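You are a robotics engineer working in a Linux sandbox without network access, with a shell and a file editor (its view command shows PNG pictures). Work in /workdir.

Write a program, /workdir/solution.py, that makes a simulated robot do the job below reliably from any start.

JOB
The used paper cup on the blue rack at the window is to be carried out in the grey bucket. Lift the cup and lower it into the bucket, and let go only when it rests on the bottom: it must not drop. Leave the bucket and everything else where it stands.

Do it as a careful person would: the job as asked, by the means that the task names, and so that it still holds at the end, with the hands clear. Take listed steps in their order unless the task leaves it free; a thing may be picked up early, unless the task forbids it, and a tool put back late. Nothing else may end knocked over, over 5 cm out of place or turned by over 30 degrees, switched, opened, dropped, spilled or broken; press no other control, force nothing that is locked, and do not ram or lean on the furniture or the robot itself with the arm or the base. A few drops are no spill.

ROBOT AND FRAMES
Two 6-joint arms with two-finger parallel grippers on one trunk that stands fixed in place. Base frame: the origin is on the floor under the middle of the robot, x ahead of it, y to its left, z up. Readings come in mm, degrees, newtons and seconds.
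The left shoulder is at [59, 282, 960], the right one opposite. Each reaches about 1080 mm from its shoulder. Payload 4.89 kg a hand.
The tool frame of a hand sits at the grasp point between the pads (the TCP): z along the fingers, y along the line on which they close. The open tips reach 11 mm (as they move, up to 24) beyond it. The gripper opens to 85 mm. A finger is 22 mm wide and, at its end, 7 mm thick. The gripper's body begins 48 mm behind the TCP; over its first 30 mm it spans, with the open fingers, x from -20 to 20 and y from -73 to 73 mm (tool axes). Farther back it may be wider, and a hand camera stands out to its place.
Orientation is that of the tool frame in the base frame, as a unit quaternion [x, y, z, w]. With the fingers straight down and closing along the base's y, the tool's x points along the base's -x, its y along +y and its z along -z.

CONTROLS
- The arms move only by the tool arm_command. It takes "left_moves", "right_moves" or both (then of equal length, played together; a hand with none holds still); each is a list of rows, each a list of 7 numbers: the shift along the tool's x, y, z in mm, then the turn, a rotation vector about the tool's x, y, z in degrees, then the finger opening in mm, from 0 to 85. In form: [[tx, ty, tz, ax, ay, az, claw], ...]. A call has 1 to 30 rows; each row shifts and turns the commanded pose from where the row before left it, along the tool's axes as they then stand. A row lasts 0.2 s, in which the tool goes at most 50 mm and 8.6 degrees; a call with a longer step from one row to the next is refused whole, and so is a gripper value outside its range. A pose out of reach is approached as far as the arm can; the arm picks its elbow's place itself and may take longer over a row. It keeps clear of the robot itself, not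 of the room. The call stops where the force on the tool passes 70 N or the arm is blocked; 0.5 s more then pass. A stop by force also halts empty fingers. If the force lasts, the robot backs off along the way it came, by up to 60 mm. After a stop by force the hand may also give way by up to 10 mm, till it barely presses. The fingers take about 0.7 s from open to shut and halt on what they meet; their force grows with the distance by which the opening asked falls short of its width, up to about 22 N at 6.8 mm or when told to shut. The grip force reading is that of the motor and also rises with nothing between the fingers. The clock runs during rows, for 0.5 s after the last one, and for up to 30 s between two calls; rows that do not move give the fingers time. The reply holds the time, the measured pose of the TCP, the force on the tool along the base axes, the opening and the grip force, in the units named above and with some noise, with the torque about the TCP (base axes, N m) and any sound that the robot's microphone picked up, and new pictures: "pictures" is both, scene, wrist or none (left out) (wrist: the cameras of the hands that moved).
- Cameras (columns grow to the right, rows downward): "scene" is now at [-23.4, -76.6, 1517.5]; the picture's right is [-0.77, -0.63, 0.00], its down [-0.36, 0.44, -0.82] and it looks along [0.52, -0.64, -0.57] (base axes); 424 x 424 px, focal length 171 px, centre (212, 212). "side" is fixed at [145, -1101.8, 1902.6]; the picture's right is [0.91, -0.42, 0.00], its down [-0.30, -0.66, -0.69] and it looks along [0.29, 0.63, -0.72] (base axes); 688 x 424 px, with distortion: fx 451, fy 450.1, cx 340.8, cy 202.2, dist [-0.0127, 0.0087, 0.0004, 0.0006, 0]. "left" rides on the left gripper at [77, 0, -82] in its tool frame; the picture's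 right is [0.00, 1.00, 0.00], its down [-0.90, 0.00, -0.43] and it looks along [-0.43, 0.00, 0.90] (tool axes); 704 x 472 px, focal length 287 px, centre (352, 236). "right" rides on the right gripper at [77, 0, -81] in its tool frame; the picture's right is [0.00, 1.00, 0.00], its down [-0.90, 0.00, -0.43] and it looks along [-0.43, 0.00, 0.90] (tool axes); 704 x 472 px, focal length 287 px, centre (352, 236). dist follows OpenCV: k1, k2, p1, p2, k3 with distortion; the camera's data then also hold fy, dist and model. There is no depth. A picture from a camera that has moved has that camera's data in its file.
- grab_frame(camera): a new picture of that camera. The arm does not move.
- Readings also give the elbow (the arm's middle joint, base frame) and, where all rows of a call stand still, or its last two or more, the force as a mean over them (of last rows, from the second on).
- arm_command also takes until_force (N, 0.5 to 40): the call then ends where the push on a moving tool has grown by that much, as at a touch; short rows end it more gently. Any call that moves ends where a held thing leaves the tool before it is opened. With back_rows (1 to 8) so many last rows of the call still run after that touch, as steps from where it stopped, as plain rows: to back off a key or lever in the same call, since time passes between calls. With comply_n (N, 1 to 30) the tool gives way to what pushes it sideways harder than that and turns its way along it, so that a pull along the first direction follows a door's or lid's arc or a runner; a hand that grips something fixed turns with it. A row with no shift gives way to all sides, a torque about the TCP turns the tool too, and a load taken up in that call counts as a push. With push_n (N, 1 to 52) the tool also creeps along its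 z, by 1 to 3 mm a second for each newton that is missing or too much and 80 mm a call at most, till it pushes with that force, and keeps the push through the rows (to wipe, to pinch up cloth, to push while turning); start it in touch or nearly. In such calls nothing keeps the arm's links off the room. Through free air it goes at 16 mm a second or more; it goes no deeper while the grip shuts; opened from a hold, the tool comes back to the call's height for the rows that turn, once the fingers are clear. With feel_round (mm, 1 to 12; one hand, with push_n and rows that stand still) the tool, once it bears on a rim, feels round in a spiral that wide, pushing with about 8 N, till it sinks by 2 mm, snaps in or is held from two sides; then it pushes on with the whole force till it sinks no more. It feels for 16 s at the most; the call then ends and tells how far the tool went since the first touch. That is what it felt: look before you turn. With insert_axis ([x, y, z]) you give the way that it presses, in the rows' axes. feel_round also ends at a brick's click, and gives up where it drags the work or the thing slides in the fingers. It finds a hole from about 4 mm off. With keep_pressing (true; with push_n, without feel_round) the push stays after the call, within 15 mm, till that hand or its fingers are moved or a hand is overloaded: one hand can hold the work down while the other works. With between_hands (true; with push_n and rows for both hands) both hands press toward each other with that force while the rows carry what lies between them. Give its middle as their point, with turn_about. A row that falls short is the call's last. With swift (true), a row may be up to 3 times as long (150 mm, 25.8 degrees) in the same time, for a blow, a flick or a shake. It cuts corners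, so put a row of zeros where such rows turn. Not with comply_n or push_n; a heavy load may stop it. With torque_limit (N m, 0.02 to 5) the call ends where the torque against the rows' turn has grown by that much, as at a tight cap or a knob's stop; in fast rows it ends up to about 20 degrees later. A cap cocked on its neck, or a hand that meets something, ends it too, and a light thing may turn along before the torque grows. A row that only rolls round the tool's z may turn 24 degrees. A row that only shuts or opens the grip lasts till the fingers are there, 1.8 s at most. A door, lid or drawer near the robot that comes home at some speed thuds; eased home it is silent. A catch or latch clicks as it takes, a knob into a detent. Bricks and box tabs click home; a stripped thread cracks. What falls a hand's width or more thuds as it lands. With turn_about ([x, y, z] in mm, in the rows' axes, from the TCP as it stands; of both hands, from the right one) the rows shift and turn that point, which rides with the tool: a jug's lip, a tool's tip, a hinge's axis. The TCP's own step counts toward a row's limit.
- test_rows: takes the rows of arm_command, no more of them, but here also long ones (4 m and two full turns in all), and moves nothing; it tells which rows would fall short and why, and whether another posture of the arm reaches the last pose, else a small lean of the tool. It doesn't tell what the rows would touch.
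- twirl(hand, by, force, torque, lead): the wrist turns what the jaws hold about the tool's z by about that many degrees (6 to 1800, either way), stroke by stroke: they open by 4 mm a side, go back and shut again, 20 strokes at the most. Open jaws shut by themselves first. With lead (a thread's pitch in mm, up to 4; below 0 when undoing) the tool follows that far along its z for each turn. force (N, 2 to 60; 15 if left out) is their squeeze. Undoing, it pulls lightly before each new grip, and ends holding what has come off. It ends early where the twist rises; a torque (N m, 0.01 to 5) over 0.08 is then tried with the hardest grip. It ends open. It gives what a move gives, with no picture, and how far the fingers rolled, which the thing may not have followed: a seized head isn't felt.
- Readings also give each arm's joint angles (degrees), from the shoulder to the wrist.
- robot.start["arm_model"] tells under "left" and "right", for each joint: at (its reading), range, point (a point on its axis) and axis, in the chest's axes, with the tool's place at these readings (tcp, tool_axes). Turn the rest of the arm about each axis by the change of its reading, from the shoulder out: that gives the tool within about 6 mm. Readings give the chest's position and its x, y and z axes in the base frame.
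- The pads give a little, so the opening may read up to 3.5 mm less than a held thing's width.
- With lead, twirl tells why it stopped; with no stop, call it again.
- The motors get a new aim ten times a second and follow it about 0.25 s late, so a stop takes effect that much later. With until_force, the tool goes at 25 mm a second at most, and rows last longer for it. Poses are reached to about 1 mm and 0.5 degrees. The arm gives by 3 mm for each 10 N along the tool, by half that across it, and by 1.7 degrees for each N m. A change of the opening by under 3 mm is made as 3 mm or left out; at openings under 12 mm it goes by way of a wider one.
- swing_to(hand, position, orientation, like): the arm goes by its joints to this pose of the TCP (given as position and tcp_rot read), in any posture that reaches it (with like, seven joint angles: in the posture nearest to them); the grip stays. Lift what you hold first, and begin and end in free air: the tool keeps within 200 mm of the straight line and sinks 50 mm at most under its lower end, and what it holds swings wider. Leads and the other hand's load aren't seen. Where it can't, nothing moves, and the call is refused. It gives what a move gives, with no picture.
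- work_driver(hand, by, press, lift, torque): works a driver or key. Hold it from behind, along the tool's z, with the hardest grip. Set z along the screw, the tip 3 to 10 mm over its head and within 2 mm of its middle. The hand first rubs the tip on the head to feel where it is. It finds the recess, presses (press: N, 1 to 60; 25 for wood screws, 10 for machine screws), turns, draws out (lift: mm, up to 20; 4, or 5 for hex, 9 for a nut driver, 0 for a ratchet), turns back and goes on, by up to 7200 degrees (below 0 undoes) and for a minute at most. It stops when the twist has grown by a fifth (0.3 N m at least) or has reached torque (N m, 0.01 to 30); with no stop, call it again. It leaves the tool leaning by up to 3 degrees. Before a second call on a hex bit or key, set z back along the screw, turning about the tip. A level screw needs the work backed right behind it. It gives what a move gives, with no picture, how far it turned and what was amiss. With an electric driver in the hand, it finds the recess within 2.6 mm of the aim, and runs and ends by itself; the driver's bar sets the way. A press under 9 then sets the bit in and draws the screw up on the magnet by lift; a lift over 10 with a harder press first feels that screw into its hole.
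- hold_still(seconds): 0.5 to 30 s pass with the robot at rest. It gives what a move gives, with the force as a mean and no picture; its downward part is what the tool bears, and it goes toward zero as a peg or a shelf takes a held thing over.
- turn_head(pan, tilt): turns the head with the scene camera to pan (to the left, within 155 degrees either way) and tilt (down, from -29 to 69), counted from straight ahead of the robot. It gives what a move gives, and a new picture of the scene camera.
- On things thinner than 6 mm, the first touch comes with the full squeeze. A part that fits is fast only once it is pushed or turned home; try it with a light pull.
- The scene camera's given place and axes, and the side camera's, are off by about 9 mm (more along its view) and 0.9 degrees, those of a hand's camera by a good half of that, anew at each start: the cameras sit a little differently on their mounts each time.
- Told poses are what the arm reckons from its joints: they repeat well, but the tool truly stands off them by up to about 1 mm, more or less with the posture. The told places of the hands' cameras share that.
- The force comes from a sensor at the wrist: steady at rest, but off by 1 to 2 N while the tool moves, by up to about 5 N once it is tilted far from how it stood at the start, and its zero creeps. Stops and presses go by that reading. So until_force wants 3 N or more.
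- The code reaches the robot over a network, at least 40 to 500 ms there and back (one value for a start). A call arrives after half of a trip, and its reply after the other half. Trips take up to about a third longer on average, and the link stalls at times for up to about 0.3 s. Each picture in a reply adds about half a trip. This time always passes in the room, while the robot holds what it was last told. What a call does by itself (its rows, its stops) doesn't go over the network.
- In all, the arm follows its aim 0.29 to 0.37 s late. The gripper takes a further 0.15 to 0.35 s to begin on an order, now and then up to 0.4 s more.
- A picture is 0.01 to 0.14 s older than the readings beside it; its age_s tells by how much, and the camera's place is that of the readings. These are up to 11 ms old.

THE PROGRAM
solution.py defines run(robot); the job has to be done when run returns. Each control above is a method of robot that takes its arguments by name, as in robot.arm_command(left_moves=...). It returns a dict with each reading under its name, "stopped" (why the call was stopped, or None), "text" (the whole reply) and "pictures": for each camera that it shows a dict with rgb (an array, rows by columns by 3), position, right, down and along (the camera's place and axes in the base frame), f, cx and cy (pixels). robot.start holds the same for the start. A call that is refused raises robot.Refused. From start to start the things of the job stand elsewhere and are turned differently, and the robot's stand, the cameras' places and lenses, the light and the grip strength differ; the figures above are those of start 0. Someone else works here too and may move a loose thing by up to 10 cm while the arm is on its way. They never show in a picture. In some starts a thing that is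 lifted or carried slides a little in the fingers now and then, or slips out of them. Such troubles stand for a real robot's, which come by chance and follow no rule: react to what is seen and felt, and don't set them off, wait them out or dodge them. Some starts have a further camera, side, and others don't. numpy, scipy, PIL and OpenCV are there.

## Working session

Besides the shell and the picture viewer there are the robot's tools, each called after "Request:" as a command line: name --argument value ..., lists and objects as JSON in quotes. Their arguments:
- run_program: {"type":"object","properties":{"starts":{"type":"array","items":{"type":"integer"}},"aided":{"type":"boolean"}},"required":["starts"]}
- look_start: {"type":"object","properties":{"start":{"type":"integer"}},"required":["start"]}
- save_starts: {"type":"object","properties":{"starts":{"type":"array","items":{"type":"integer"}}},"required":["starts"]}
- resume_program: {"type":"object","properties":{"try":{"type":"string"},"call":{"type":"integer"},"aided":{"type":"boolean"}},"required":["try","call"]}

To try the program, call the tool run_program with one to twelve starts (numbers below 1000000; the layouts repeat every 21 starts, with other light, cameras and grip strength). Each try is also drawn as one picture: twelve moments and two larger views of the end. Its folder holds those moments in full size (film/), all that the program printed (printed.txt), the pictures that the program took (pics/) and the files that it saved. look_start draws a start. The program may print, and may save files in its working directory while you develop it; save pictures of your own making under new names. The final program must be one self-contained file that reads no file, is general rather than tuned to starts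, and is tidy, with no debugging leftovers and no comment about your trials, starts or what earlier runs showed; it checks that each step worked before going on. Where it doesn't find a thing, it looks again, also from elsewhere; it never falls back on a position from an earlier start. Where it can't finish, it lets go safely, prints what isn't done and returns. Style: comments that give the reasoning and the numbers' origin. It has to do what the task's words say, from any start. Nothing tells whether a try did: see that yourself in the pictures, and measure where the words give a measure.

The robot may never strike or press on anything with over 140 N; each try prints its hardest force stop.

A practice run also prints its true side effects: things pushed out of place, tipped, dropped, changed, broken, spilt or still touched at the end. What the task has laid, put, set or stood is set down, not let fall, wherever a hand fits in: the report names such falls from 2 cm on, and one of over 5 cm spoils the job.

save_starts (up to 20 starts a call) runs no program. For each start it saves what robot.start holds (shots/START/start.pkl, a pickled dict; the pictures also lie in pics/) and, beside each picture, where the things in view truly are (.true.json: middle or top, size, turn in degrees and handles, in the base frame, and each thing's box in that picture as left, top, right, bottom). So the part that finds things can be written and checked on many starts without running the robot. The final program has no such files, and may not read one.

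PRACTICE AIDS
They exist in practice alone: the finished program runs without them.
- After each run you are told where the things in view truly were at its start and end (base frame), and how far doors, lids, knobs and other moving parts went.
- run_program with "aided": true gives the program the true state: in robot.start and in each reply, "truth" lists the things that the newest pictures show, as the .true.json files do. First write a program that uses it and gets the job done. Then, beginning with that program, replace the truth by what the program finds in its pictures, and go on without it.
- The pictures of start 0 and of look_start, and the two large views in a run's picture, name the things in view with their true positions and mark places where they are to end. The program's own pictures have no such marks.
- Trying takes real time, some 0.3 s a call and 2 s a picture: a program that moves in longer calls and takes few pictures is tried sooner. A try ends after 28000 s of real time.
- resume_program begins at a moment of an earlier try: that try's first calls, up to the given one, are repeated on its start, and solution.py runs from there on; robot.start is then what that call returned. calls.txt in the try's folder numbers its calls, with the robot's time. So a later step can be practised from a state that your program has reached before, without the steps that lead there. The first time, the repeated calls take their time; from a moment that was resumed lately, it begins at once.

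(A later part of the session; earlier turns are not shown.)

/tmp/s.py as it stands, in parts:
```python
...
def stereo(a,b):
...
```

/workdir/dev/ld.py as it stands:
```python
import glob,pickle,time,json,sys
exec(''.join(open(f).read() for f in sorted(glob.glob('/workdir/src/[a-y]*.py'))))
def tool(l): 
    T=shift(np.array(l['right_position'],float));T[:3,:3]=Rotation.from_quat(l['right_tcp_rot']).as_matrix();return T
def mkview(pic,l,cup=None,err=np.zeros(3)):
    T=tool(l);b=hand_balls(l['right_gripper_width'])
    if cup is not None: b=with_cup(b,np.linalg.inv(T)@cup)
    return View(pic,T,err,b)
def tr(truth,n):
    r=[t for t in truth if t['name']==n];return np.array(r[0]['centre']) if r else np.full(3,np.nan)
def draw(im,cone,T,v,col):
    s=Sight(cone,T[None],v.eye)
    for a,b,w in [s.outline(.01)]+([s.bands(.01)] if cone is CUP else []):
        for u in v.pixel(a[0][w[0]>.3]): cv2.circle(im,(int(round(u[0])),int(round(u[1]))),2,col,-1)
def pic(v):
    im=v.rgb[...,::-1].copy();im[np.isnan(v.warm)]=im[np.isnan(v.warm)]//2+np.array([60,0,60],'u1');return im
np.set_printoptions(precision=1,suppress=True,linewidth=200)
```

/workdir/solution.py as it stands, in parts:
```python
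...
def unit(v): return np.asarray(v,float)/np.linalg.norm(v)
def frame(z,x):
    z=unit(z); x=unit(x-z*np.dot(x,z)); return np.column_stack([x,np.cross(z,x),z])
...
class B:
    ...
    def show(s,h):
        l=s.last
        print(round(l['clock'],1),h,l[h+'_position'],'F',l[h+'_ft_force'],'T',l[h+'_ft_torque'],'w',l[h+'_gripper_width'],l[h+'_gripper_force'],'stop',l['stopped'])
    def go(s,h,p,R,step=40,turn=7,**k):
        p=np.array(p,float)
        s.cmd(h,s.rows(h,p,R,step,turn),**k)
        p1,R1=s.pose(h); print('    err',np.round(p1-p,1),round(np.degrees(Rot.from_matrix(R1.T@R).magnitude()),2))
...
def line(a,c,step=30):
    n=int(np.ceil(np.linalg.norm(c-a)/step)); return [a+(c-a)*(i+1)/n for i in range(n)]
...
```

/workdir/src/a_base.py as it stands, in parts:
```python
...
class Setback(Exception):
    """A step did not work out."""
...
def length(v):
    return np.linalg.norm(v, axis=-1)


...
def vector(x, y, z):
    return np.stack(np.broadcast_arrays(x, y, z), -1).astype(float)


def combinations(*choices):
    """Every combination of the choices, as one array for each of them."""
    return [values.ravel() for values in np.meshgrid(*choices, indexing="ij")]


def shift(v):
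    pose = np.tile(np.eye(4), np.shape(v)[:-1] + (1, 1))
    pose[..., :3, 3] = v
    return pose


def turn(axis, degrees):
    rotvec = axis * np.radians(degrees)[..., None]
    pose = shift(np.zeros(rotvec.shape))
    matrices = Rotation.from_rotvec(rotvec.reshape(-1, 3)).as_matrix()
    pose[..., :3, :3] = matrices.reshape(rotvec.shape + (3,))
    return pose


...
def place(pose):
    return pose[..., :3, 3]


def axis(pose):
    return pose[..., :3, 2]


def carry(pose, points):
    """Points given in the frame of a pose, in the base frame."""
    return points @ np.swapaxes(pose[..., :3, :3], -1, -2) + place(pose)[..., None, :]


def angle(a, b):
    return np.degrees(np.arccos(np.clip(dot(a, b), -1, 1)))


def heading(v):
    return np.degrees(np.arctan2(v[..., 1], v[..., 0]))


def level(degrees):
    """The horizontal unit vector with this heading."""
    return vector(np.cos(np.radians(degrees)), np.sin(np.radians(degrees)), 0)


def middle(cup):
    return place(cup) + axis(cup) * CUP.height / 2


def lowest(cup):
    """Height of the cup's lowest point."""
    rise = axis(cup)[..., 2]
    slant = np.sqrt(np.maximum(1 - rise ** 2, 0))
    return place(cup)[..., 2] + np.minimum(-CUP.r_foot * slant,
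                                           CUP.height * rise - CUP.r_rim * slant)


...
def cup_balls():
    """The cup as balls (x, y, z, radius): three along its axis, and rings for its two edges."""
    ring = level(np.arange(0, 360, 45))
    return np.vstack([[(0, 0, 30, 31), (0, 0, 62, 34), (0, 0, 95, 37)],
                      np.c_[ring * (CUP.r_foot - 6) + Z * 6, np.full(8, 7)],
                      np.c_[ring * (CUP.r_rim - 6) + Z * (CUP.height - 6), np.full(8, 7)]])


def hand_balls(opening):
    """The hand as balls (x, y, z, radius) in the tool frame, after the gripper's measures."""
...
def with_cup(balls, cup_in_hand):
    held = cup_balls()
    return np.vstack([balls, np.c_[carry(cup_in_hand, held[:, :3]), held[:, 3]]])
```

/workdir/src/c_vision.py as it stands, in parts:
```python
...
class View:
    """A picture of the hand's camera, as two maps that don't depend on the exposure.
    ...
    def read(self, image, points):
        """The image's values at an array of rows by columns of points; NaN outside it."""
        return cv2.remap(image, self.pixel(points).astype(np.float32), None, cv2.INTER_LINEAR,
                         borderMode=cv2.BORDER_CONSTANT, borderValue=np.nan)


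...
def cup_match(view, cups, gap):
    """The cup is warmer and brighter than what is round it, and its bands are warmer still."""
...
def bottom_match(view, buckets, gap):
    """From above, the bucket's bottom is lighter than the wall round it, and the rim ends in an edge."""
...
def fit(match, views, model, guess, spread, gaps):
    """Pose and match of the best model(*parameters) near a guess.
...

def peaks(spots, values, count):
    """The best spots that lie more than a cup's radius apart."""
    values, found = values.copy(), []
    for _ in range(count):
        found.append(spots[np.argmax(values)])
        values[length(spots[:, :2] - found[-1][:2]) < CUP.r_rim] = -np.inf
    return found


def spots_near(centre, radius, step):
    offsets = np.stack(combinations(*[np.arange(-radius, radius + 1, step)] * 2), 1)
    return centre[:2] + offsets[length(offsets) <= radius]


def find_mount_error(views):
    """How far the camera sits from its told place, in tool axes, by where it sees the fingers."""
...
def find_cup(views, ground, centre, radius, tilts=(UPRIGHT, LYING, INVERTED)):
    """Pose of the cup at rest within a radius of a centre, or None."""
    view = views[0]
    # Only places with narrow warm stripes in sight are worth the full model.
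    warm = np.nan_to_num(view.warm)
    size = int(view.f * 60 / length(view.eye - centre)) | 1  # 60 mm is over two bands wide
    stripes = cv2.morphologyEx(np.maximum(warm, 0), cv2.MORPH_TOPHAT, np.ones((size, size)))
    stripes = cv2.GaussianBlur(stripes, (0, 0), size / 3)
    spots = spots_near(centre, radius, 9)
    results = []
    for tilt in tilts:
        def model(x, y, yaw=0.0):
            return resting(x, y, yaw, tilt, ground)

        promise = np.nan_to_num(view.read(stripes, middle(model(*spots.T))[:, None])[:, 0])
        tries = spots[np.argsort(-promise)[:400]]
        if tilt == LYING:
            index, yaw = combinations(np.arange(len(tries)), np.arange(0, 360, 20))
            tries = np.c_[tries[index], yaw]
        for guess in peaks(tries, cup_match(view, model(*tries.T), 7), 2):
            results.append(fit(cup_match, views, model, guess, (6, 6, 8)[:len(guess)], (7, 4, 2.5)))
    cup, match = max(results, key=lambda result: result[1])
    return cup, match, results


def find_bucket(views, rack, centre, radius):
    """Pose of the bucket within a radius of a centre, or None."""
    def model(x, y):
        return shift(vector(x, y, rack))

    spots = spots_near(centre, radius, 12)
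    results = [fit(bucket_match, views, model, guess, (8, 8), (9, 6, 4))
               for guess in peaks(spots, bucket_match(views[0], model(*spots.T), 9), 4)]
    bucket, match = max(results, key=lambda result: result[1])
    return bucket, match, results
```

```bash
cd /workdir && cat > src/b_arm.py <<'E'
# ---------------------------------------------------------------- the right arm

# From robot.start["arm_model"]: a point on the first joint's axis at shoulder height, upper
# arm and forearm, the two wrist links, and how far the tool works beside that axis.
SHOULDER = np.array([60.0, -420.0, 960.0])
UPPER_ARM, FOREARM, WRIST_LINK, TOOL_LINK, SIDE_OFFSET = 425.0, 392.0, 100.0, 242.0, 134.0
FOREARM_OFFSET = 127.0  # the forearm runs this far to the right of the tool's plane


def wrist_axes(tcp, z):
    """The last wrist joint, the normal of the arm's plane, and the direction of the wrist link."""
    last = tcp - TOOL_LINK * z
    span = np.maximum(length((last - SHOULDER)[..., :2]), SIDE_OFFSET)
    left = level(heading(last - SHOULDER) - np.degrees(np.arcsin(SIDE_OFFSET / span)) + 90)
    return last, left, unit(np.cross(z, left))


def rolled(tcp, z, roll):
    """The tool's pose with the last joint at this angle; at 0 the camera faces the wrist."""
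    link = wrist_axes(tcp, z)[2]
    roll = np.radians(roll)[..., None]
    return frame(tcp, z, -link * np.cos(roll) - np.cross(z, link) * np.sin(roll))


class Posture:
    """The arm, elbow up, for poses of the tool."""

    def __init__(self, tool):
        self.tool = tool
        self.last, self.left, self.link = wrist_axes(place(tool), axis(tool))
        self.first = self.last - WRIST_LINK * self.link
        self.chord = self.first - SHOULDER - SIDE_OFFSET * self.left
        self.spare_reach = UPPER_ARM + FOREARM - length(self.chord)
        self.roll = np.degrees(np.arctan2(dot(tool[..., :3, 1], self.link),
                                          -dot(tool[..., :3, 0], self.link)))

    def ease(self):
        """Millimetres or degrees to the nearest limit: full stretch, the wrist too near the
        shoulder, the last joint's stop (175), or the wrist joints falling into line."""
        return np.min([self.spare_reach, length((self.last - SHOULDER)[..., :2]) - 210,
                       165 - np.abs(self.roll),
                       72 - np.abs(angle(axis(self.tool), self.left) - 90)], 0)

    def balls(self):
        """Centres and radii of balls round the wrist and the forearm's outer half."""
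        span = np.minimum(length(self.chord), UPPER_ARM + FOREARM)[..., None]
        back = (FOREARM ** 2 - UPPER_ARM ** 2 + span ** 2) / (2 * span)
        up = np.sqrt(np.maximum(FOREARM ** 2 - back ** 2, 0))
        to_elbow = up * np.cross(unit(self.chord), self.left) - back * unit(self.chord)
        end = self.first - FOREARM_OFFSET * self.left
        centres = [self.last + 20 * self.link, self.last - 45 * self.link, self.first + 15 * self.left,
                   self.first - 55 * self.left, end] + [end + k * to_elbow for k in (0.17, 0.33, 0.5)]
        return np.stack(centres, -2), np.array([44, 44, 48, 48, 62, 50, 46, 46])


def leaned(tool, pivot):
    """Poses that are out of reach, leaned forward about a pivot (tool frame) until they aren't."""
    tool = np.array(tool)
    poses = tool.reshape(-1, 4, 4)
    short = np.arange(len(poses))
    for _ in range(30):
        posture = Posture(poses[short])
        needs = posture.spare_reach < 14
        short = short[needs]
        if len(short) == 0:
            break
        centre = carry(poses[short], pivot[None])[:, 0]
        poses[short] = shift(centre) @ turn(posture.left[needs], -1.5) @ shift(-centre) @ poses[short]
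    return tool


def between(start, goal, step):
    """Poses on a straight way, at most `step` mm and 7 degrees apart, with start and goal.

    The last joint's angle is blended, not the orientation, so it never passes its stop.
    """
    rolls = Posture(np.array([start, goal])).roll

    def divided(parts):
        t = np.linspace(0, 1, parts + 1)[:, None]
        return rolled((1 - t) * place(start) + t * place(goal),
                      unit((1 - t) * axis(start) + t * axis(goal)), np.linspace(*rolls, parts + 1))

    turns = length(steps(divided(100))[:, 3:])
    return divided(int(max(length(place(goal) - place(start)) / step, 100 * turns.max() / 7)) + 1)


def route(poses, step):
    return np.concatenate([np.array(poses[:1])]
                          + [between(a, b, step)[1:] for a, b in zip(poses, poses[1:])])


def steps(poses):
    """Shift and turn from each pose to the next, as arm_command takes them."""
    change = np.linalg.inv(poses[:-1]) @ poses[1:]
    return np.c_[place(change), Rotation.from_matrix(change[:, :3, :3]).as_rotvec(degrees=True)]


E
cat > src/d_space.py <<'E'
# ---------------------------------------------------------------- free space

def stereo_points(views):
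    """Points in space from three views in a row, where both outer views agree with the middle one."""
    left, mid, right = views
    x = unit(right.eye - left.eye)
    z = unit(mid.axes[2] - x * dot(x, mid.axes[2]))
    axes = np.array([x, np.cross(z, x), z])
    lens = np.array([[mid.f, 0, mid.centre[0]], [0, mid.f, mid.centre[1]], [0, 0, 1]])

    def aligned(view, image):
        warp = lens @ axes @ view.axes.T @ np.linalg.inv(lens)
        return cv2.warpPerspective(image, warp, image.shape[1::-1], borderMode=cv2.BORDER_REPLICATE)

    # 96 pixels of parallax reach as near as 180 mm. The penalties are OpenCV's advice for 5 x 5.
    reach = 96
    matcher = cv2.StereoSGBM_create(0, reach, 5, P1=600, P2=4800, disp12MaxDiff=1, uniquenessRatio=8,
                                    speckleWindowSize=200, speckleRange=1,
                                    mode=cv2.STEREO_SGBM_MODE_HH)

    def parallax(view, order):
        pair = [np.pad(aligned(v, v.rgb)[:, ::order], ((0, 0), (reach, 0), (0, 0))) for v in (mid, view)]
        return matcher.compute(*pair)[:, reach:][:, ::order] / 16

    one, other = parallax(left, -1), parallax(right, 1)
    hand = cv2.dilate(np.isnan(aligned(mid, mid.warm)).astype(np.uint8), np.ones((15, 15)))
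    rows, columns = np.nonzero((np.minimum(one, other) > 8) & (np.abs(one - other) < 1.5) & (hand == 0))
    depth = mid.f * length(right.eye - left.eye) / (one + other)[rows, columns]
    rays = vector(columns, rows, 1) @ np.linalg.inv(lens).T
    return mid.eye + (rays * depth[:, None]) @ axes


def rack_height(points):
    """The rack's top is the level with the most points within the arm's working heights."""
    counts, levels = np.histogram(points[:, 2], np.arange(SHOULDER[2] - 300, SHOULDER[2] + 300, 4))
    peak = levels[np.argmax(np.convolve(counts, np.ones(3), "same"))] + 2
    if counts.max() < 1000:
        raise Setback("the rack's top is not in sight")
    return np.median(points[np.abs(points[:, 2] - peak) < 10, 2])


def solid(points, cell):
    """The points that share their cell with others; lone ones are errors of the stereo."""
    _, index, counts = np.unique(np.round(points / cell), axis=0, return_inverse=True, return_counts=True)
    return points[counts[index.ravel()] >= 5]


class Space:
    """What the arm has to keep clear of: rack, bucket, the other things, and the unseen beyond."""

    MARGIN = 25.0  # wanted round everything: twice the worst error of the pictures

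    def __init__(self, points, rack, bucket, cup):
        self.rack, self.bucket = rack, bucket
        above = points[:, 2] - rack
        self.top = solid(points[np.abs(above) < 10], 15)[:, :2]
        in_cup = carry(np.linalg.inv(cup), points) - Z * CUP.height / 2
        is_cup = (length(in_cup[:, :2]) < CUP.r_rim + 10) & (np.abs(in_cup[:, 2]) < CUP.height / 2 + 15)
        is_bucket = length((points - place(bucket))[:, :2]) < BUCKET.r_rim + 40
        is_robot = points[:, 0] < SHOULDER[0] + 150
        things = solid(points[(above > 25) & (above < 500) & ~(is_cup | is_bucket | is_robot)], 10)
        # Things stand on the rack, so what lies under a seen point is taken as filled.
        cells = np.unique(np.round((things - Z * rack) / 5) * 5, axis=0)
        columns = np.vstack([cells[cells[:, 2] >= drop] - Z * drop for drop in range(0, 500, 10)])
        self.things = cKDTree(np.unique(columns, axis=0) + Z * rack)
        # Window glass doesn't show. So the arm keeps over what is known to be in the room:
        # the rack's top, the bucket, and the robot's own place.
        ring = level(np.arange(0, 360, 15))[:, :2]
        known = [self.top, place(bucket)[:2] + ring * (BUCKET.r_rim + 25), SHOULDER[:2] + ring * 400]
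        self.walls = ConvexHull(np.vstack(known)).equations

    def distance(self, points):
        """From points to the nearest obstacle but the rack's top."""
        r = length((points - place(self.bucket))[..., :2])
        h = points[..., 2] - self.rack
        on_wall = np.clip(h, 0, BUCKET.height)
        wall = np.hypot(r - np.interp(on_wall, (0, BUCKET.height), (BOTTOM_RADIUS + 2, BUCKET.r_top - 1)),
                        h - on_wall) - 2
        # Lip, spout and hanging handle, wherever they point: a ring 30 thick round the rim.
        handle = np.hypot(r - BUCKET.r_rim - 9, h - BUCKET.height + 17) - 17
        beyond = (points[..., :2] @ self.walls[:, :2].T + self.walls[:, 2]).max(-1)
        things = self.things.query(points, distance_upper_bound=100)[0]
        return np.min([wall, handle, -beyond, things], 0)

    def cost(self, tool, opening, cup_in_hand=None):
        """How tight poses of the tool are: 0 with the margin all round, infinite where they can't be."""
        posture = Posture(tool)
        hand = hand_balls(opening)
        arm_centres, arm_radii = posture.balls()
        centres = np.concatenate([carry(tool, hand[:, :3]), arm_centres], -2)
        # The rack's height is known best of all, so it needs 10 mm less of a margin.
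        over_rack = centres[..., 2] - self.rack + 10
        room = np.minimum(self.distance(centres), over_rack) - np.r_[hand[:, 3], arm_radii]
        # The balls are a little larger than the hand, so a few mm of overlap is no touch.
        possible = (room.min(-1) > -5) & (posture.ease() > 0)
        if cup_in_hand is not None:
            cup = cup_balls()
            room = np.concatenate([room, self.distance(carry(tool @ cup_in_hand, cup[:, :3])) - cup[:, 3]], -1)
        cost = (np.maximum(self.MARGIN - room, 0) ** 2).sum(-1) + np.maximum(12 - posture.ease(), 0) ** 2
        return np.where(possible, cost, np.inf)


E
cat > src/e_plan.py <<'E'
# ---------------------------------------------------------------- planning

# A grasp: the tool's pose in the cup's frame, the openings for coming or going and for
# holding, and a cost that puts the safer grasps first.
Grasp = namedtuple("Grasp", "pose opening hold cost")


def rim_pinch(side):
    """One finger inside and one outside the wall, along its 7 degree slope, 8 mm below the rim.
    A single wall bears the full squeeze. side puts the camera to the left or the right."""
    return Grasp(frame(vector(37, 0, CUP.height - 8), turn(Y, 7)[:3, :3] @ -Z, side * Y), 44.0, 0.0, 0.0)


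def foot_grip(slant):
    """Across the cup 24 mm from its foot, slanting to its axis. The pads meet it where it is
    64 mm wide; 5 mm less holds it and doesn't crush it."""
    return Grasp(shift(24 * Z) @ turn(Y, -slant), 82.0, 59.0, 2000.0)


# With these the cup can stand in the bucket while the wrist is still above the rim.
END_GRASPS = [rim_pinch(1), rim_pinch(-1), foot_grip(0), foot_grip(27), foot_grip(33)]
# These take a lying cup from above, only to move it to where an end can be reached.
SIDE_GRASPS = [foot_grip(LYING)._replace(pose=foot_grip(LYING).pose @ turn(Z, 180))]
APPROACH = 70.0  # the last stretch to a grasp runs along the fingers
Pick = namedtuple("Pick", "grasp tool way_in way_out cost")


def raised(tool, cup_in_hand, space, offsets):
    """Ways from poses up to where hand and cup clear the bucket's rim by 35 mm,
    with a sideways offset taken within the first 70 mm."""
    balls = hand_balls(WIDE_OPEN) if cup_in_hand is None else with_cup(hand_balls(WIDE_OPEN), cup_in_hand)
    bottom = (carry(tool, balls[:, :3])[..., 2] - balls[:, 3]).min(-1)
    rise = np.maximum(space.rack + BUCKET.height + 35 - bottom, 1)[..., None] * np.linspace(0, 1, 9)
    moves = rise[..., None] * Z + np.minimum(rise / 70, 1)[..., None] * offsets[..., None, :]
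    return leaned(shift(moves) @ tool[..., None, :, :], pivot(cup_in_hand))


def pivot(cup_in_hand):
    return np.zeros(3) if cup_in_hand is None else middle(cup_in_hand)


def way_up(space, tool, opening, cup_in_hand=None):
    """The roomiest way up, straight or slanting, and its cost."""
    offsets = np.vstack([np.zeros(3), 45 * level(np.arange(0, 360, 45))])
    ways = raised(tool, cup_in_hand, space, offsets)
    costs = space.cost(ways, opening, cup_in_hand).mean(-1) + length(offsets)
    return ways[np.argmin(costs)], costs.min()


def grasp_poses(space, cup, grasp):
    """The tool's poses for a grasp all round the cup's axis, and their costs."""
    tools = cup[..., None, :, :] @ turn(Z, np.arange(0, 360, 15)) @ grasp.pose
    costs = sum(space.cost(tools @ shift(-back * Z), grasp.opening) for back in (0, APPROACH / 2, APPROACH))
    # Other things being equal, the wrist should turn little.
    return tools, costs / 3 + grasp.cost + np.abs(Posture(tools).roll)


def plan_pick(space, cup, grasps):
    """The roomiest of the grasps, with its ways in and out, or None."""
    picks = []
    for grasp in grasps:
        tools, costs = grasp_poses(space, cup, grasp)
        for i in np.argsort(costs)[:4]:
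            if np.isfinite(costs[i]):
                way_in, cost_in = way_up(space, tools[i] @ shift(-APPROACH * Z), grasp.opening)
                way_out, cost_out = way_up(space, tools[i], grasp.hold, np.linalg.inv(grasp.pose))
                picks.append(Pick(grasp, tools[i], way_in[::-1], way_out, costs[i] + cost_in + cost_out))
    return min((pick for pick in picks if np.isfinite(pick.cost)), key=lambda pick: pick.cost, default=None)


def plan_descent(space, cup_in_hand, opening):
    """The roomiest way straight down to where the cup stands on the bucket's bottom, or None."""
    # The end of the cup that is far from the hand goes down. A little tilt that brings the
    # hand nearer to the vertical is allowed: up to 14 degrees the cup settles, at 21 it tips.
    far_end = axis(cup_in_hand) * np.sign(axis(cup_in_hand)[2])
    tilt, yaw, x, y = combinations((0, 6, 12), np.arange(0, 360, 20), *[np.arange(-45, 46, 15)] * 2)
    sideways = unit(np.cross(far_end, Z) + 1e-6 * Y)
    down = turn(sideways, np.minimum(tilt, angle(far_end, Z)))[:, :3, :3] @ far_end
    centre = middle(cup_in_hand)
    upended = np.linalg.inv(frame(np.tile(centre, (len(down), 1)), -down, np.tile(sideways, (len(down), 1))))
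    floor = space.rack + BUCKET_FLOOR
    spots = place(space.bucket) + vector(x, y, BUCKET_FLOOR + CUP.height / 2)
    tools = leaned(shift(spots) @ turn(Z, yaw) @ upended, centre)
    tools = shift(vector(0, 0, floor - lowest(tools @ cup_in_hand))) @ tools
    tilt = 90 - np.abs(angle(axis(tools @ cup_in_hand), Z) - 90)
    costs = np.where(tilt <= 14, space.cost(tools, opening, cup_in_hand) + 5 * tilt ** 2, np.inf)
    costs += np.abs(Posture(tools).roll)
    best = np.argsort(costs)[:200]
    ways = raised(tools[best], cup_in_hand, space, np.zeros(3))
    costs = costs[best] + space.cost(ways, opening, cup_in_hand).mean(-1)
    return ways[np.argmin(costs), ::-1] if np.isfinite(costs.min()) else None


def plan_travel(space, start, goal, opening, cup_in_hand):
    """From one pose in free air to another, higher up where the straight way is tight."""
    ways = [[goal]] + [[*leaned(shift(lift * Z) @ np.array([start, goal]), pivot(cup_in_hand)), goal]
                       for lift in (50, 100, 150)]
    costs = [space.cost(route([start] + way, 25)[1:], opening, cup_in_hand).max() + 50 * i
             for i, way in enumerate(ways)]
    return ways[np.argmin(costs)]


BASELINE = 60.0  # between the pictures of a stereo row
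CAMERA = np.array([77.0, 0.0, -81.0])  # its place in the tool frame


def plan_views(target, toward, slant, distance):
    """Three poses in a row from which the camera sees the target, slanting toward a heading."""
    toward = toward + np.array([0, -10, 10, -20, 20, -30, 30, -45, 45, -60, 60])
    eyes = target - distance * (np.sin(np.radians(slant)) * level(toward) - np.cos(np.radians(slant)) * Z)
    # The camera looks 25 degrees ahead of the fingers; the target is to be 14 degrees
    # above the picture's middle, well clear of them.
    tools = shift(eyes) @ turn(Z, toward) @ turn(Y, 180 - (slant - 25 + 14)) @ shift(-CAMERA)
    rows = leaned(tools[:, None] @ shift(np.outer((-1, 0, 1), BASELINE * Y)), CAMERA)
    # A lean has to be the same for the whole row: take that of its farthest pose.
    farthest = np.argmax(angle(axis(rows), axis(tools)[:, None]), 1)
    rows = rows[np.arange(len(rows)), farthest][:, None] @ shift(
        (np.arange(3) - farthest[:, None])[..., None] * BASELINE * Y)
    for row in rows:
        if Posture(row).ease().min() > 5:
            return row
    raise Setback("no viewpoint is within reach")


E
cat > src/f_job.py <<'E'
# ---------------------------------------------------------------- acting

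def measured(readings, side):
    pose = shift(np.array(readings[side + "_position"], float))
    pose[:3, :3] = Rotation.from_quat(readings[side + "_tcp_rot"]).as_matrix()
    return pose


class Hand:
    """The right hand with its camera."""

    def __init__(self, robot):
        self.robot, self.readings = robot, robot.start
        self.opening = WIDE_OPEN
        self.cup = None  # the cup's pose in the tool frame while it is held
        self.mount_error, self.mount_match = np.zeros(3), 0.45

    @property
    def pose(self):
        return measured(self.readings, "right")

    def command(self, moves, **options):
        """Runs rows at the present opening; tells whether they ended at an expected touch."""
        rows = np.c_[moves, np.full(len(moves), self.opening)].tolist()
        for first in range(0, len(rows), 30):
            try:
                self.readings = self.robot.arm_command(right_moves=rows[first:first + 30], **options)
            except self.robot.Refused as refusal:
                raise Setback(f"a move was refused: {refusal}")
            stopped = self.readings["stopped"]
            if stopped and "left the tool" in stopped:
                self.cup = None
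                raise Setback("the cup slipped out of the fingers")
            if stopped and "force on the tool changed" in stopped:
                return True
            if stopped:
                raise Setback(stopped)
        return False

    def move(self, poses, careful=False):
        """Goes through the poses. A careful move is slow and ends at a touch of 5 N."""
        options = {"until_force": 5} if careful else {}
        if self.command(steps(route([self.pose, *poses], 30)), **options):
            raise Setback("the hand touched something on its way")
        miss = steps(np.array([self.pose, poses[-1]]))[0]
        if length(miss[:3]) > 6 or length(miss[3:]) > 3:
            raise Setback("the arm fell short of its aim")

    def grip(self, opening):
        self.opening = opening
        self.command(np.zeros((1, 6)))

    def lift_force(self):
        """The mean upward force on the hand at rest."""
        self.readings = self.robot.hold_still(seconds=0.5)
        return self.readings["right_ft_force"][2]

    def shoot(self):
        return self.robot.grab_frame(camera="right")["pictures"]["right"], self.pose

    def view(self, shot, hide_cup=False):
        balls = hand_balls(self.readings["right_gripper_width"])
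        return View(*shot, self.mount_error, with_cup(balls, self.cup) if hide_cup else balls)

    def calibrate(self, shots):
        """Corrects the camera's place by shots with the fingers wide open, if they show them better."""
        error, match = find_mount_error([View(*shot, np.zeros(3), np.zeros((0, 4))) for shot in shots])
        if match > self.mount_match:
            self.mount_error, self.mount_match = error, match


class Job:
    ATTEMPTS = 8

    def __init__(self, robot):
        self.robot, self.hand = robot, Hand(robot)
        self.space = self.pick = None
        self.way_out = []  # poses that lead from tight places up into free air
        self.lookouts = 0

    def park_left_arm(self):
        """Up clear of the things on the rack, then beside its shoulder, out of the right arm's way."""
        start = measured(self.robot.start, "left")
        corners = [place(start), np.maximum(place(start), (-np.inf, -np.inf, 1400)), vector(250, 600, 1420)]
        points = np.vstack([np.linspace(a, b, int(length(b - a) / 40) + 2)[:-1]
                            for a, b in zip(corners, corners[1:])] + corners[-1:])
        moves = steps(shift(points - corners[0]) @ start)
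        reply = self.robot.arm_command(left_moves=np.c_[moves, np.full(len(moves), WIDE_OPEN)].tolist())
        if length(place(measured(reply, "left")) - corners[-1]) > 30:
            raise Setback("the left arm did not get out of the way")

    def travel(self, goal):
        hand = self.hand
        if self.space is None:
            hand.move([goal])
        else:
            hand.move(plan_travel(self.space, hand.pose, goal, hand.opening, hand.cup))

    def clear_off(self):
        """Back into free air, the way that was planned."""
        higher = [pose for pose in self.way_out if place(pose)[2] > place(self.hand.pose)[2] + 3]
        if higher:
            self.hand.move(higher)
        self.way_out = []

    def shoot_row(self, target, toward, slant, distance):
        poses = plan_views(target, toward, slant, distance)
        self.hand.opening = WIDE_OPEN
        self.travel(poses[0])
        shots = [self.hand.shoot()]
        for pose in poses[1:]:
            self.hand.move([pose])
            shots.append(self.hand.shoot())
        return shots

    def survey(self):
        """Finds rack, bucket and cup from afar, maps what is round the cup, and returns the cup's pose."""
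        hand = self.hand
        ahead = self.robot.start["head pan, tilt"][0]
        bucket = cup = None
        far_points = []
        # Where the head looks, then to both sides and more from above.
        for aside, reach, slant in ((0, 650, 41), (30, 650, 41), (-30, 650, 41), (0, 750, 20)):
            target = level(ahead + aside) * reach + Z * (SHOULDER[2] + 40)
            shots = self.shoot_row(target, ahead + aside, slant, 520 / np.cos(np.radians(slant)))
            hand.calibrate(shots)
            views = [hand.view(shot) for shot in shots]
            far_points.append(stereo_points(views))
            rack = rack_height(np.vstack(far_points))
            if bucket is None:
                bucket, bucket_views = find_bucket(views, rack, target, 600), views
            if cup is None:
                cup = find_cup(views, rack, target, 600)
            if bucket is not None and cup is not None:
                break
        else:
            raise Setback("the bucket is not in sight" if bucket is None else "the cup is not in sight")
        far_points = np.vstack(far_points)
        self.space = Space(far_points, rack, bucket, cup)

        toward = heading(middle(cup) - SHOULDER) - 25
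        views = [hand.view(shot) for shot in self.shoot_row(middle(cup), toward, 24, 430)]
        points = stereo_points(views)
        rack = rack_height(points[length(points - middle(cup)) < 300])
        cup = find_cup(views, rack, middle(cup), 150)
        if cup is None:
            raise Setback("the cup is not where it seemed to be")
        bucket = refit_bucket(bucket_views[1:2] + views, rack, bucket)
        # Near the cup only the closer, finer points count.
        points = np.vstack([points, far_points[length((far_points - middle(cup))[:, :2]) > 220]])
        self.space = Space(points, rack, bucket, cup)
        return cup

    def take(self, cup, pick):
        """Closes in on the cup in three stages, with a look at each, grips it and lifts it."""
        hand, grasp = self.hand, pick.grasp
        hand.opening = grasp.opening
        self.travel(pick.way_in[0])
        self.way_out = list(pick.way_in[::-1])
        hand.move(pick.way_in[1:-1])
        planned, tilt = cup, angle(axis(cup), Z)
        for back in (APPROACH, APPROACH / 2, 0):
            for _ in range(4):
                follow = cup @ np.linalg.inv(planned)
                hand.move([follow @ pick.tool @ shift(-back * Z)], careful=True)
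                self.way_out = list(follow @ pick.way_in[::-1])
                before, cup = cup, find_cup([hand.view(hand.shoot())], self.space.rack, middle(cup), 30, (tilt,))
                if cup is None or length(middle(cup) - middle(planned)) > 15:
                    raise Setback("the cup has been moved")
                if length(middle(cup) - middle(before)) < 3:
                    break
            else:
                raise Setback("the cup does not keep still")
        follow = hand.pose @ np.linalg.inv(pick.tool)
        hand.grip(grasp.hold)
        hand.cup, self.pick = np.linalg.inv(grasp.pose), pick._replace(way_out=follow @ pick.way_out)
        self.way_out = list(self.pick.way_out)
        hand.move(self.way_out[1:3], careful=True)
        self.check_hold(hand.shoot())
        self.clear_off()

    def check_hold(self, shot):
        """Makes sure that the cup is in the hand; notes and tells if it has slid."""
        hand = self.hand
        # Empty jaws shut to 0; on the cup's curved wall they stay 5 to 7 mm apart.
        empty = hand.readings["right_gripper_width"] < 2
        seen = None if empty else find_held_cup(hand.view(shot), hand.cup)
        if seen is None:
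            hand.cup = None
            raise Setback("the cup is not in the hand")
        slid = length(middle(seen) - middle(hand.cup)) > 8 or angle(axis(seen), axis(hand.cup)) > 6
        if slid:
            hand.cup = seen
        return slid

    def set_down(self, rest):
        """Lowers the held cup to its rest pose until it bears on what is under it, and lets go."""
        hand = self.hand
        free = hand.lift_force()
        for _ in range(3):
            # At 10 mm a second the arm's lag presses only a few newtons past the touch.
            path = between(hand.pose, shift(-DEPTH_DOUBT * Z) @ rest, 2)
            if not hand.command(steps(path), until_force=3):
                raise Setback("the cup met no bottom")
            # The hand eases off after a touch. Going 1.5 mm on has to bring the force back.
            hand.command(steps(np.array([hand.pose, shift(-1.5 * Z) @ hand.pose])))
            if hand.lift_force() - free > 1.5:
                break
        else:
            raise Setback("the cup does not come to rest")
        if place(hand.pose)[2] > place(rest)[2] + DEPTH_DOUBT:
            raise Setback("the hand was stopped above the bottom")
        cup, hand.cup = hand.pose @ hand.cup, None
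        hand.grip(self.pick.grasp.opening)
        return cup

    def lower_into_bucket(self):
        hand, space, opening = self.hand, self.space, self.pick.grasp.opening
        for _ in range(4):
            way = plan_descent(space, hand.cup, opening)
            if way is None:
                raise Setback("the hand does not fit into the bucket")
            self.travel(way[0])
            shot = hand.shoot()
            slid = self.check_hold(shot)
            before = space.bucket
            bucket = find_bottom(hand.view(shot, hide_cup=True), before)
            if bucket is None:
                raise Setback("the bucket is not under the hand")
            space.bucket = bucket
            if not slid and length(place(bucket) - place(before)) < 20:
                break
        else:
            raise Setback("cup or bucket do not keep their places")
        way = leaned(shift(place(bucket) - place(before)) @ way, pivot(hand.cup))
        self.way_out = list(way[::-1])
        hand.move(way[:-1], careful=True)
        if self.check_hold(hand.shoot()):
            raise Setback("the cup has slid in the fingers")
        cup = self.set_down(way[-1])
        self.clear_off()
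        return cup

    def do(self):
        self.park_left_arm()
        for _ in range(self.ATTEMPTS):
            try:
                self.clear_off()
                if self.hand.cup is None:
                    cup = self.survey()
                    pick = plan_pick(self.space, cup, END_GRASPS)
                    if pick is None:
                        raise Setback("there is no room for the hand at the cup")
                    self.take(cup, pick)
                cup = self.lower_into_bucket()
                view = self.hand.view(self.hand.shoot())
                if find_cup([view], self.space.rack + BUCKET_FLOOR, middle(cup), 60) is None:
                    raise Setback("the cup does not show in the bucket")
                return
            except Setback as setback:
                print(f"Setback: {setback}.")
        raise Setback("too many setbacks")


DEPTH_DOUBT = 18.0


def run(robot):
    try:
        Job(robot).do()
        print("The cup rests on the bottom of the bucket.")
    except Setback as setback:
        print(f"Not done: the cup is not in the bucket ({setback}).")
E
python3 - <<'E'
s=open('src/c_vision.py').read()
s=s.replace('''    cup, match = max(results, key=lambda result: result[1])
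    return cup, match, results
''','''    return best_of(results, 0.55)


def find_held_cup(view, cup_in_hand):
    """Pose of the cup in the tool frame, or None. Between the pads it can slide and swing about y."""
    def model(x, y, z, sway, swing):
        return view.tool @ shift(vector(x, y, z)) @ turn(X, sway) @ turn(Y, swing) @ cup_in_hand

    z, swing = combinations(np.arange(-20, 31, 5), np.arange(-45, 46, 5))
    tries = np.c_[0 * z, 0 * z, z, 0 * z, swing]
    guess = tries[np.argmax(cup_match(view, model(*tries.T), 5))]
    cup = best_of([fit(cup_match, [view], model, start, (3, 2, 4, 2, 4), (5, 3, 2))
                   for start in (np.zeros(5), guess)], 0.35)
    return None if cup is None else np.linalg.inv(view.tool) @ cup
''')
s=s.replace('''    bucket, match = max(results, key=lambda result: result[1])
    return bucket, match, results
''','''    return best_of(results, 0.38)


def refit_bucket(views, rack, bucket):
    return fit(bucket_match, views, lambda x, y: shift(vector(x, y, rack)),
               place(bucket)[:2], (8, 8), (6, 4))[0]


def find_bottom(view, bucket):
    """Pose of the bucket from a view into it, within 130 mm of where it was, or None."""
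    def model(x, y):
        return shift(vector(x, y, place(bucket)[2]))

    spots = spots_near(place(bucket), 130, 6)
    return best_of([fit(bottom_match, [view], model, guess, (5, 5), (7, 5, 3.5))
                    for guess in peaks(spots, bottom_match(view, model(*spots.T), 7), 3)], 0.42)
''')
s=s.replace('''def peaks(''','''def best_of(results, least):
    pose, match = max(results, key=lambda result: result[1])
    return pose if match >= least else None


def peaks(''')
s=s.replace("if tilt == LYING:","if abs(tilt - LYING) < 1:")
open('src/c_vision.py','w').write(s)
E
cat > dev/wrap.py <<'E'

# ================= dev wrapper =================
import pickle as _pk, builtins as _b, sys as _sys, time as _time
np.set_printoptions(precision=1,suppress=True,linewidth=200)
_f=open('log.txt','w')
def _log(*a): _f.write(' '.join(map(str,a))+'\n'); _f.flush()
def print(*a): _log('PRINT',*a); _b.print(*a)
class _Rec:
    def __init__(s,r): s._r=r; s.start=r.start; s.Refused=r.Refused; s.calls=[]
    def __getattr__(s,n):
        def f(**k):
            r=getattr(s._r,n)(**k); s.calls.append((n,k,r))
            who='>'.join(_sys._getframe(i).f_code.co_name for i in (3,2,1))
            if n=='grab_frame': _log(f'  #{len(s.calls)} pic',who,[(t['name'],t['centre'],t.get('tilt')) for t in r.get('truth') or [] if t['name'] in('paper cup','bucket')])
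            elif 'right_position' in r: _log(f'  #{len(s.calls)}',round(r['clock'],1),who,len(k.get('right_moves',[])),r['right_position'],'F',r['right_ft_force'],'w',r['right_gripper_width'],r['right_gripper_force'],'q',np.round(r['right_joint angles']).astype(int).tolist(),r['stopped'] or '')
            return r
        return f
_best_of=best_of
def best_of(results,least):
    rs=sorted(results,key=lambda r:-r[1])[:3]
    _log('   ',_sys._getframe(1).f_code.co_name,' | '.join(f'{place(p)+axis(p)*66} t{angle(axis(p),Z):.0f} h{heading(axis(p)):.0f} {m:.2f}' for p,m in rs))
    return _best_of(results,least)
def _spy(name,show):
    g=globals()[name]
    def f(*a,**k):
        t=_time.time();r=g(*a,**k);_log('   ',name,show(r,a) if r is not None else None,f'{_time.time()-t:.1f}s');return r
    globals()[name]=f
_spy('find_mount_error',lambda r,a:(r[0],round(float(r[1]),2)))
_spy('rack_height',lambda r,a:round(r,1))
_spy('refit_bucket',lambda r,a:place(r))
_spy('find_held_cup',lambda r,a:(middle(r)-middle(a[1]),round(float(angle(axis(r),axis(a[1]))),1)))
_spy('plan_pick',lambda r,a:f'hold {r.grasp.hold} z {axis(r.tool)*100} x {r.tool[:3,0]*100} at {place(r.tool)} roll {Posture(r.tool).roll:.0f} cost {r.cost:.0f} in {place(r.way_in[0])-place(r.way_in[-1])} out {place(r.way_out[-1])-place(r.way_out[0])}')
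_spy('plan_descent',lambda r,a:f'z {axis(r[-1])*100} roll {Posture(r[-1]).roll:.0f} at {place(r[-1])} cup {middle(r[-1]@a[1])-place(a[0].bucket)} tilt {angle(axis(r[-1]@a[1]),Z):.0f} cost {a[0].cost(r,a[2],a[1]).round()}')
_run=run
def run(robot):
    r=_Rec(robot)
    try: _run(r)
    finally: _pk.dump((r.start,r.calls),open('rec.pkl','wb'))
E
cat > build.sh <<'E'
#!/bin/bash
cd /workdir
cat src/*.py > final.py
if [ "$1" = final ]; then cp final.py solution.py; else cat final.py dev/wrap.py > solution.py; fi
python3 -m py_compile solution.py
E
chmod +x build.sh; ./build.sh
cat > /tmp/t4.py <<'E'
exec(open('/workdir/dev/ld.py').read())
for pan in(-51,-36,-20,-5,5):
  for aside, reach, slant in ((0, 650, 41), (30, 650, 41), (-30, 650, 41), (0, 750, 20)):
    try:
        r=plan_views(level(pan+aside)*reach+Z*1000,pan+aside,slant,520/np.cos(np.radians(slant)))
        print(pan,aside,place(r[1]),heading(-r[1][:3,0]).round(),angle(axis(r[1]),-Z).round(),Posture(r).ease(),Posture(r).roll)
    except Setback as e: print(pan,aside,e)
d=pickle.load(open('shots/0/start.pkl','rb'));T=tool(d);p=Posture(T);print(p.roll,p.first,p.last,d['right_joint angles'],np.abs(rolled(place(T),axis(T),p.roll)-T).max())
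b=p.balls()[0];print(b[4]+(b[7]-b[4])*2,d['right_elbow'])
E
python3 /tmp/t4.py
```

```text
-51 0 [ 192.  -237.1 1488.4] -51.0 30.0 [29.3 42.6 42.4] [106.9 103.  100.4]
-51 30 [ 284.9 -109.4 1488.4] -21.0 30.0 [44.2 43.6 29.9] [65.7 69.8 72.7]
-51 -30 [ 107.7 -297.2 1488.4] -91.0 30.0 [11.4 24.1 34.5] [153.6 140.9 130.5]
-51 0 [ 408.7 -504.7 1452. ] -51.0 9.0 [71.2 69.3 58.2] [ 5.3 17.1 26.9]
-36 0 [ 246.9 -179.4 1488.4] -36.0 30.0 [42.1 42.1 39.1] [83.7 85.  85.8]
-36 30 [ 303.5  -31.9 1488.4] -6.0 30.0 [47.7 45.4 16.9] [51.3 56.6 60.6]
-36 -30 [ 124.1 -278.8 1488.4] -66.0 30.0 [20.8 40.8 41. ] [134.6 124.2 117. ]
-36 0 [ 527.2 -381.8 1453.2] -36.0 10.0 [53.4 36.1 15.1] [17.8 25.8 32.6]
-20 0 [ 286.8 -104.4 1488.4] -20.0 30.0 [44.4 43.7 29.2] [64.6 68.8 71.8]
-20 30 [ 302.    55.9 1490.3] 7.0 34.0 [53.4 50.6 18.2] [38.6 44.2 48.9]
-20 -30 [ 196.1 -233.8 1488.4] -50.0 30.0 [30.7 42.5 42.3] [105.2 101.7  99.4]
-20 0 [ 633.7 -216.5 1474.5] -25.0 32.0 [70.1 47.6 14.3] [22.2 28.1 33.3]
-5 0 [ 304.   -26.6 1488.4] -5.0 30.0 [48.  44.6 16. ] [50.5 55.8 59.9]
-5 30 [ 278.5  133.7 1495.8] 20.0 38.0 [59.1 49.6 16.2] [28.4 33.9 38.6]
-5 -30 [ 250.  -175.  1488.4] -35.0 30.0 [42.2 42.1 38.6] [82.4 83.9 84.9]
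-5 0 [ 678.4  -40.9 1503.2] -20.0 53.0 [67.4 53.3 15.8] [24.1 27.8 31.2]
5 0 [ 304.8   28.  1488.9] 3.0 32.0 [51.3 46.  14.6] [42.3 47.9 52.4]
5 30 [ 251.9  180.7 1501.2] 29.0 42.0 [62.9 47.6 15.7] [22.3 27.5 32.2]
5 -30 [ 276.6 -129.  1488.4] -25.0 30.0 [43.5 43.  32.8] [70.1 73.6 76. ]
5 0 [ 682.6   17.7 1538.6] 39.0 54.0 [ 6.9 10.   9.1] [-13.   -9.3  -5.7]
-3.2843434596322236 [ 150.5 -291.  1668. ] [ 250.3 -296.7 1668. ] [-3.3, -21.3, 0.0, 58.6, 37.3, 90.0, -3.3] 6.938893903907228e-18
[ -93.7 -404.2 1356. ] [-94.0, -404.1, 1356.1]
```

Request:
run_program --starts '[1,0]' --aided true

```text
start 1: the program ran to its end; ended at 77 s after 38 calls; force stops 0; side effects: none; picture: runs/010_start1/film.png
truly, at the start (base frame, mm): paper cup middle [593.0, -9.0, 1036.0], turned 176.0 degrees; bucket middle [691.0, -230.0, 1102.0], turned -171.0 degrees; bucket handle middle [670.0, -99.0, 1208.0], turned to 93.0 degrees (shut 93.0, open -93.0)
truly, at the end (base frame, mm): paper cup middle [721.0, -260.0, 1040.0], turned 99.0 degrees; bucket middle [691.0, -230.0, 1102.0], turned -171.0 degrees; bucket handle middle [670.0, -99.0, 1208.0], turned to 93.0 degrees (shut 93.0, open -93.0)
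truly, parts that move: bucket handle turns from 93 (shut) to -93 (open) degrees: 93 at the start, 93 to 93 on the way, 93 at the end
The cup rests on the bottom of the bucket.

start 0: the program ran to its end; ended at 304 s after 169 calls; force stops 0; side effects: none; picture: runs/010_start0/film.png
truly, at the start (base frame, mm): paper cup middle [448.0, -416.0, 1005.0], turned 21.0 degrees; bucket middle [441.0, -686.0, 1102.0], turned 61.0 degrees; oil filter middle [706.0, -15.0, 1018.0], turned -135.0 degrees
truly, at the end (base frame, mm): paper cup middle [448.0, -416.0, 1005.0], turned 21.0 degrees; bucket middle [441.0, -686.0, 1102.0], turned 61.0 degrees; oil filter middle [508.0, -242.0, 1024.0], turned -135.0 degrees; belt tensioner box middle [563.0, -413.0, 1030.0], turned -147.0 degrees; water pump box middle [676.0, -243.0, 1055.0], turned -147.0 degrees; oil filter middle [601.0, -134.0, 1018.0], turned -135.0 degrees; water pump box middle [762.0, -496.0, 1055.0], turned -147.0 degrees; water pump box middle [762.0, -496.0, 1225.0], turned -138.0 degrees; oil filter middle [706.0, -15.0, 1018.0], turned -135.0 degrees; water pump box middle [788.0, -102.0, 1055.0], turned -147.0 degrees
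truly, parts that move: bucket handle turns from 93 (shut) to -93 (open) degrees: 93 at the start, 93 to 93 on the way, 93 at the end
Setback: the arm fell short of its aim.
Setback: the arm fell short of its aim.
Setback: the cup has been moved.
Setback: the arm fell short of its aim.
Setback: the arm fell short of its aim.
Setback: the arm fell short of its aim.
Setback: the arm fell short of its aim.
Setback: the arm fell short of its aim.
Not done: the cup is not in the bucket (too many setbacks).
```

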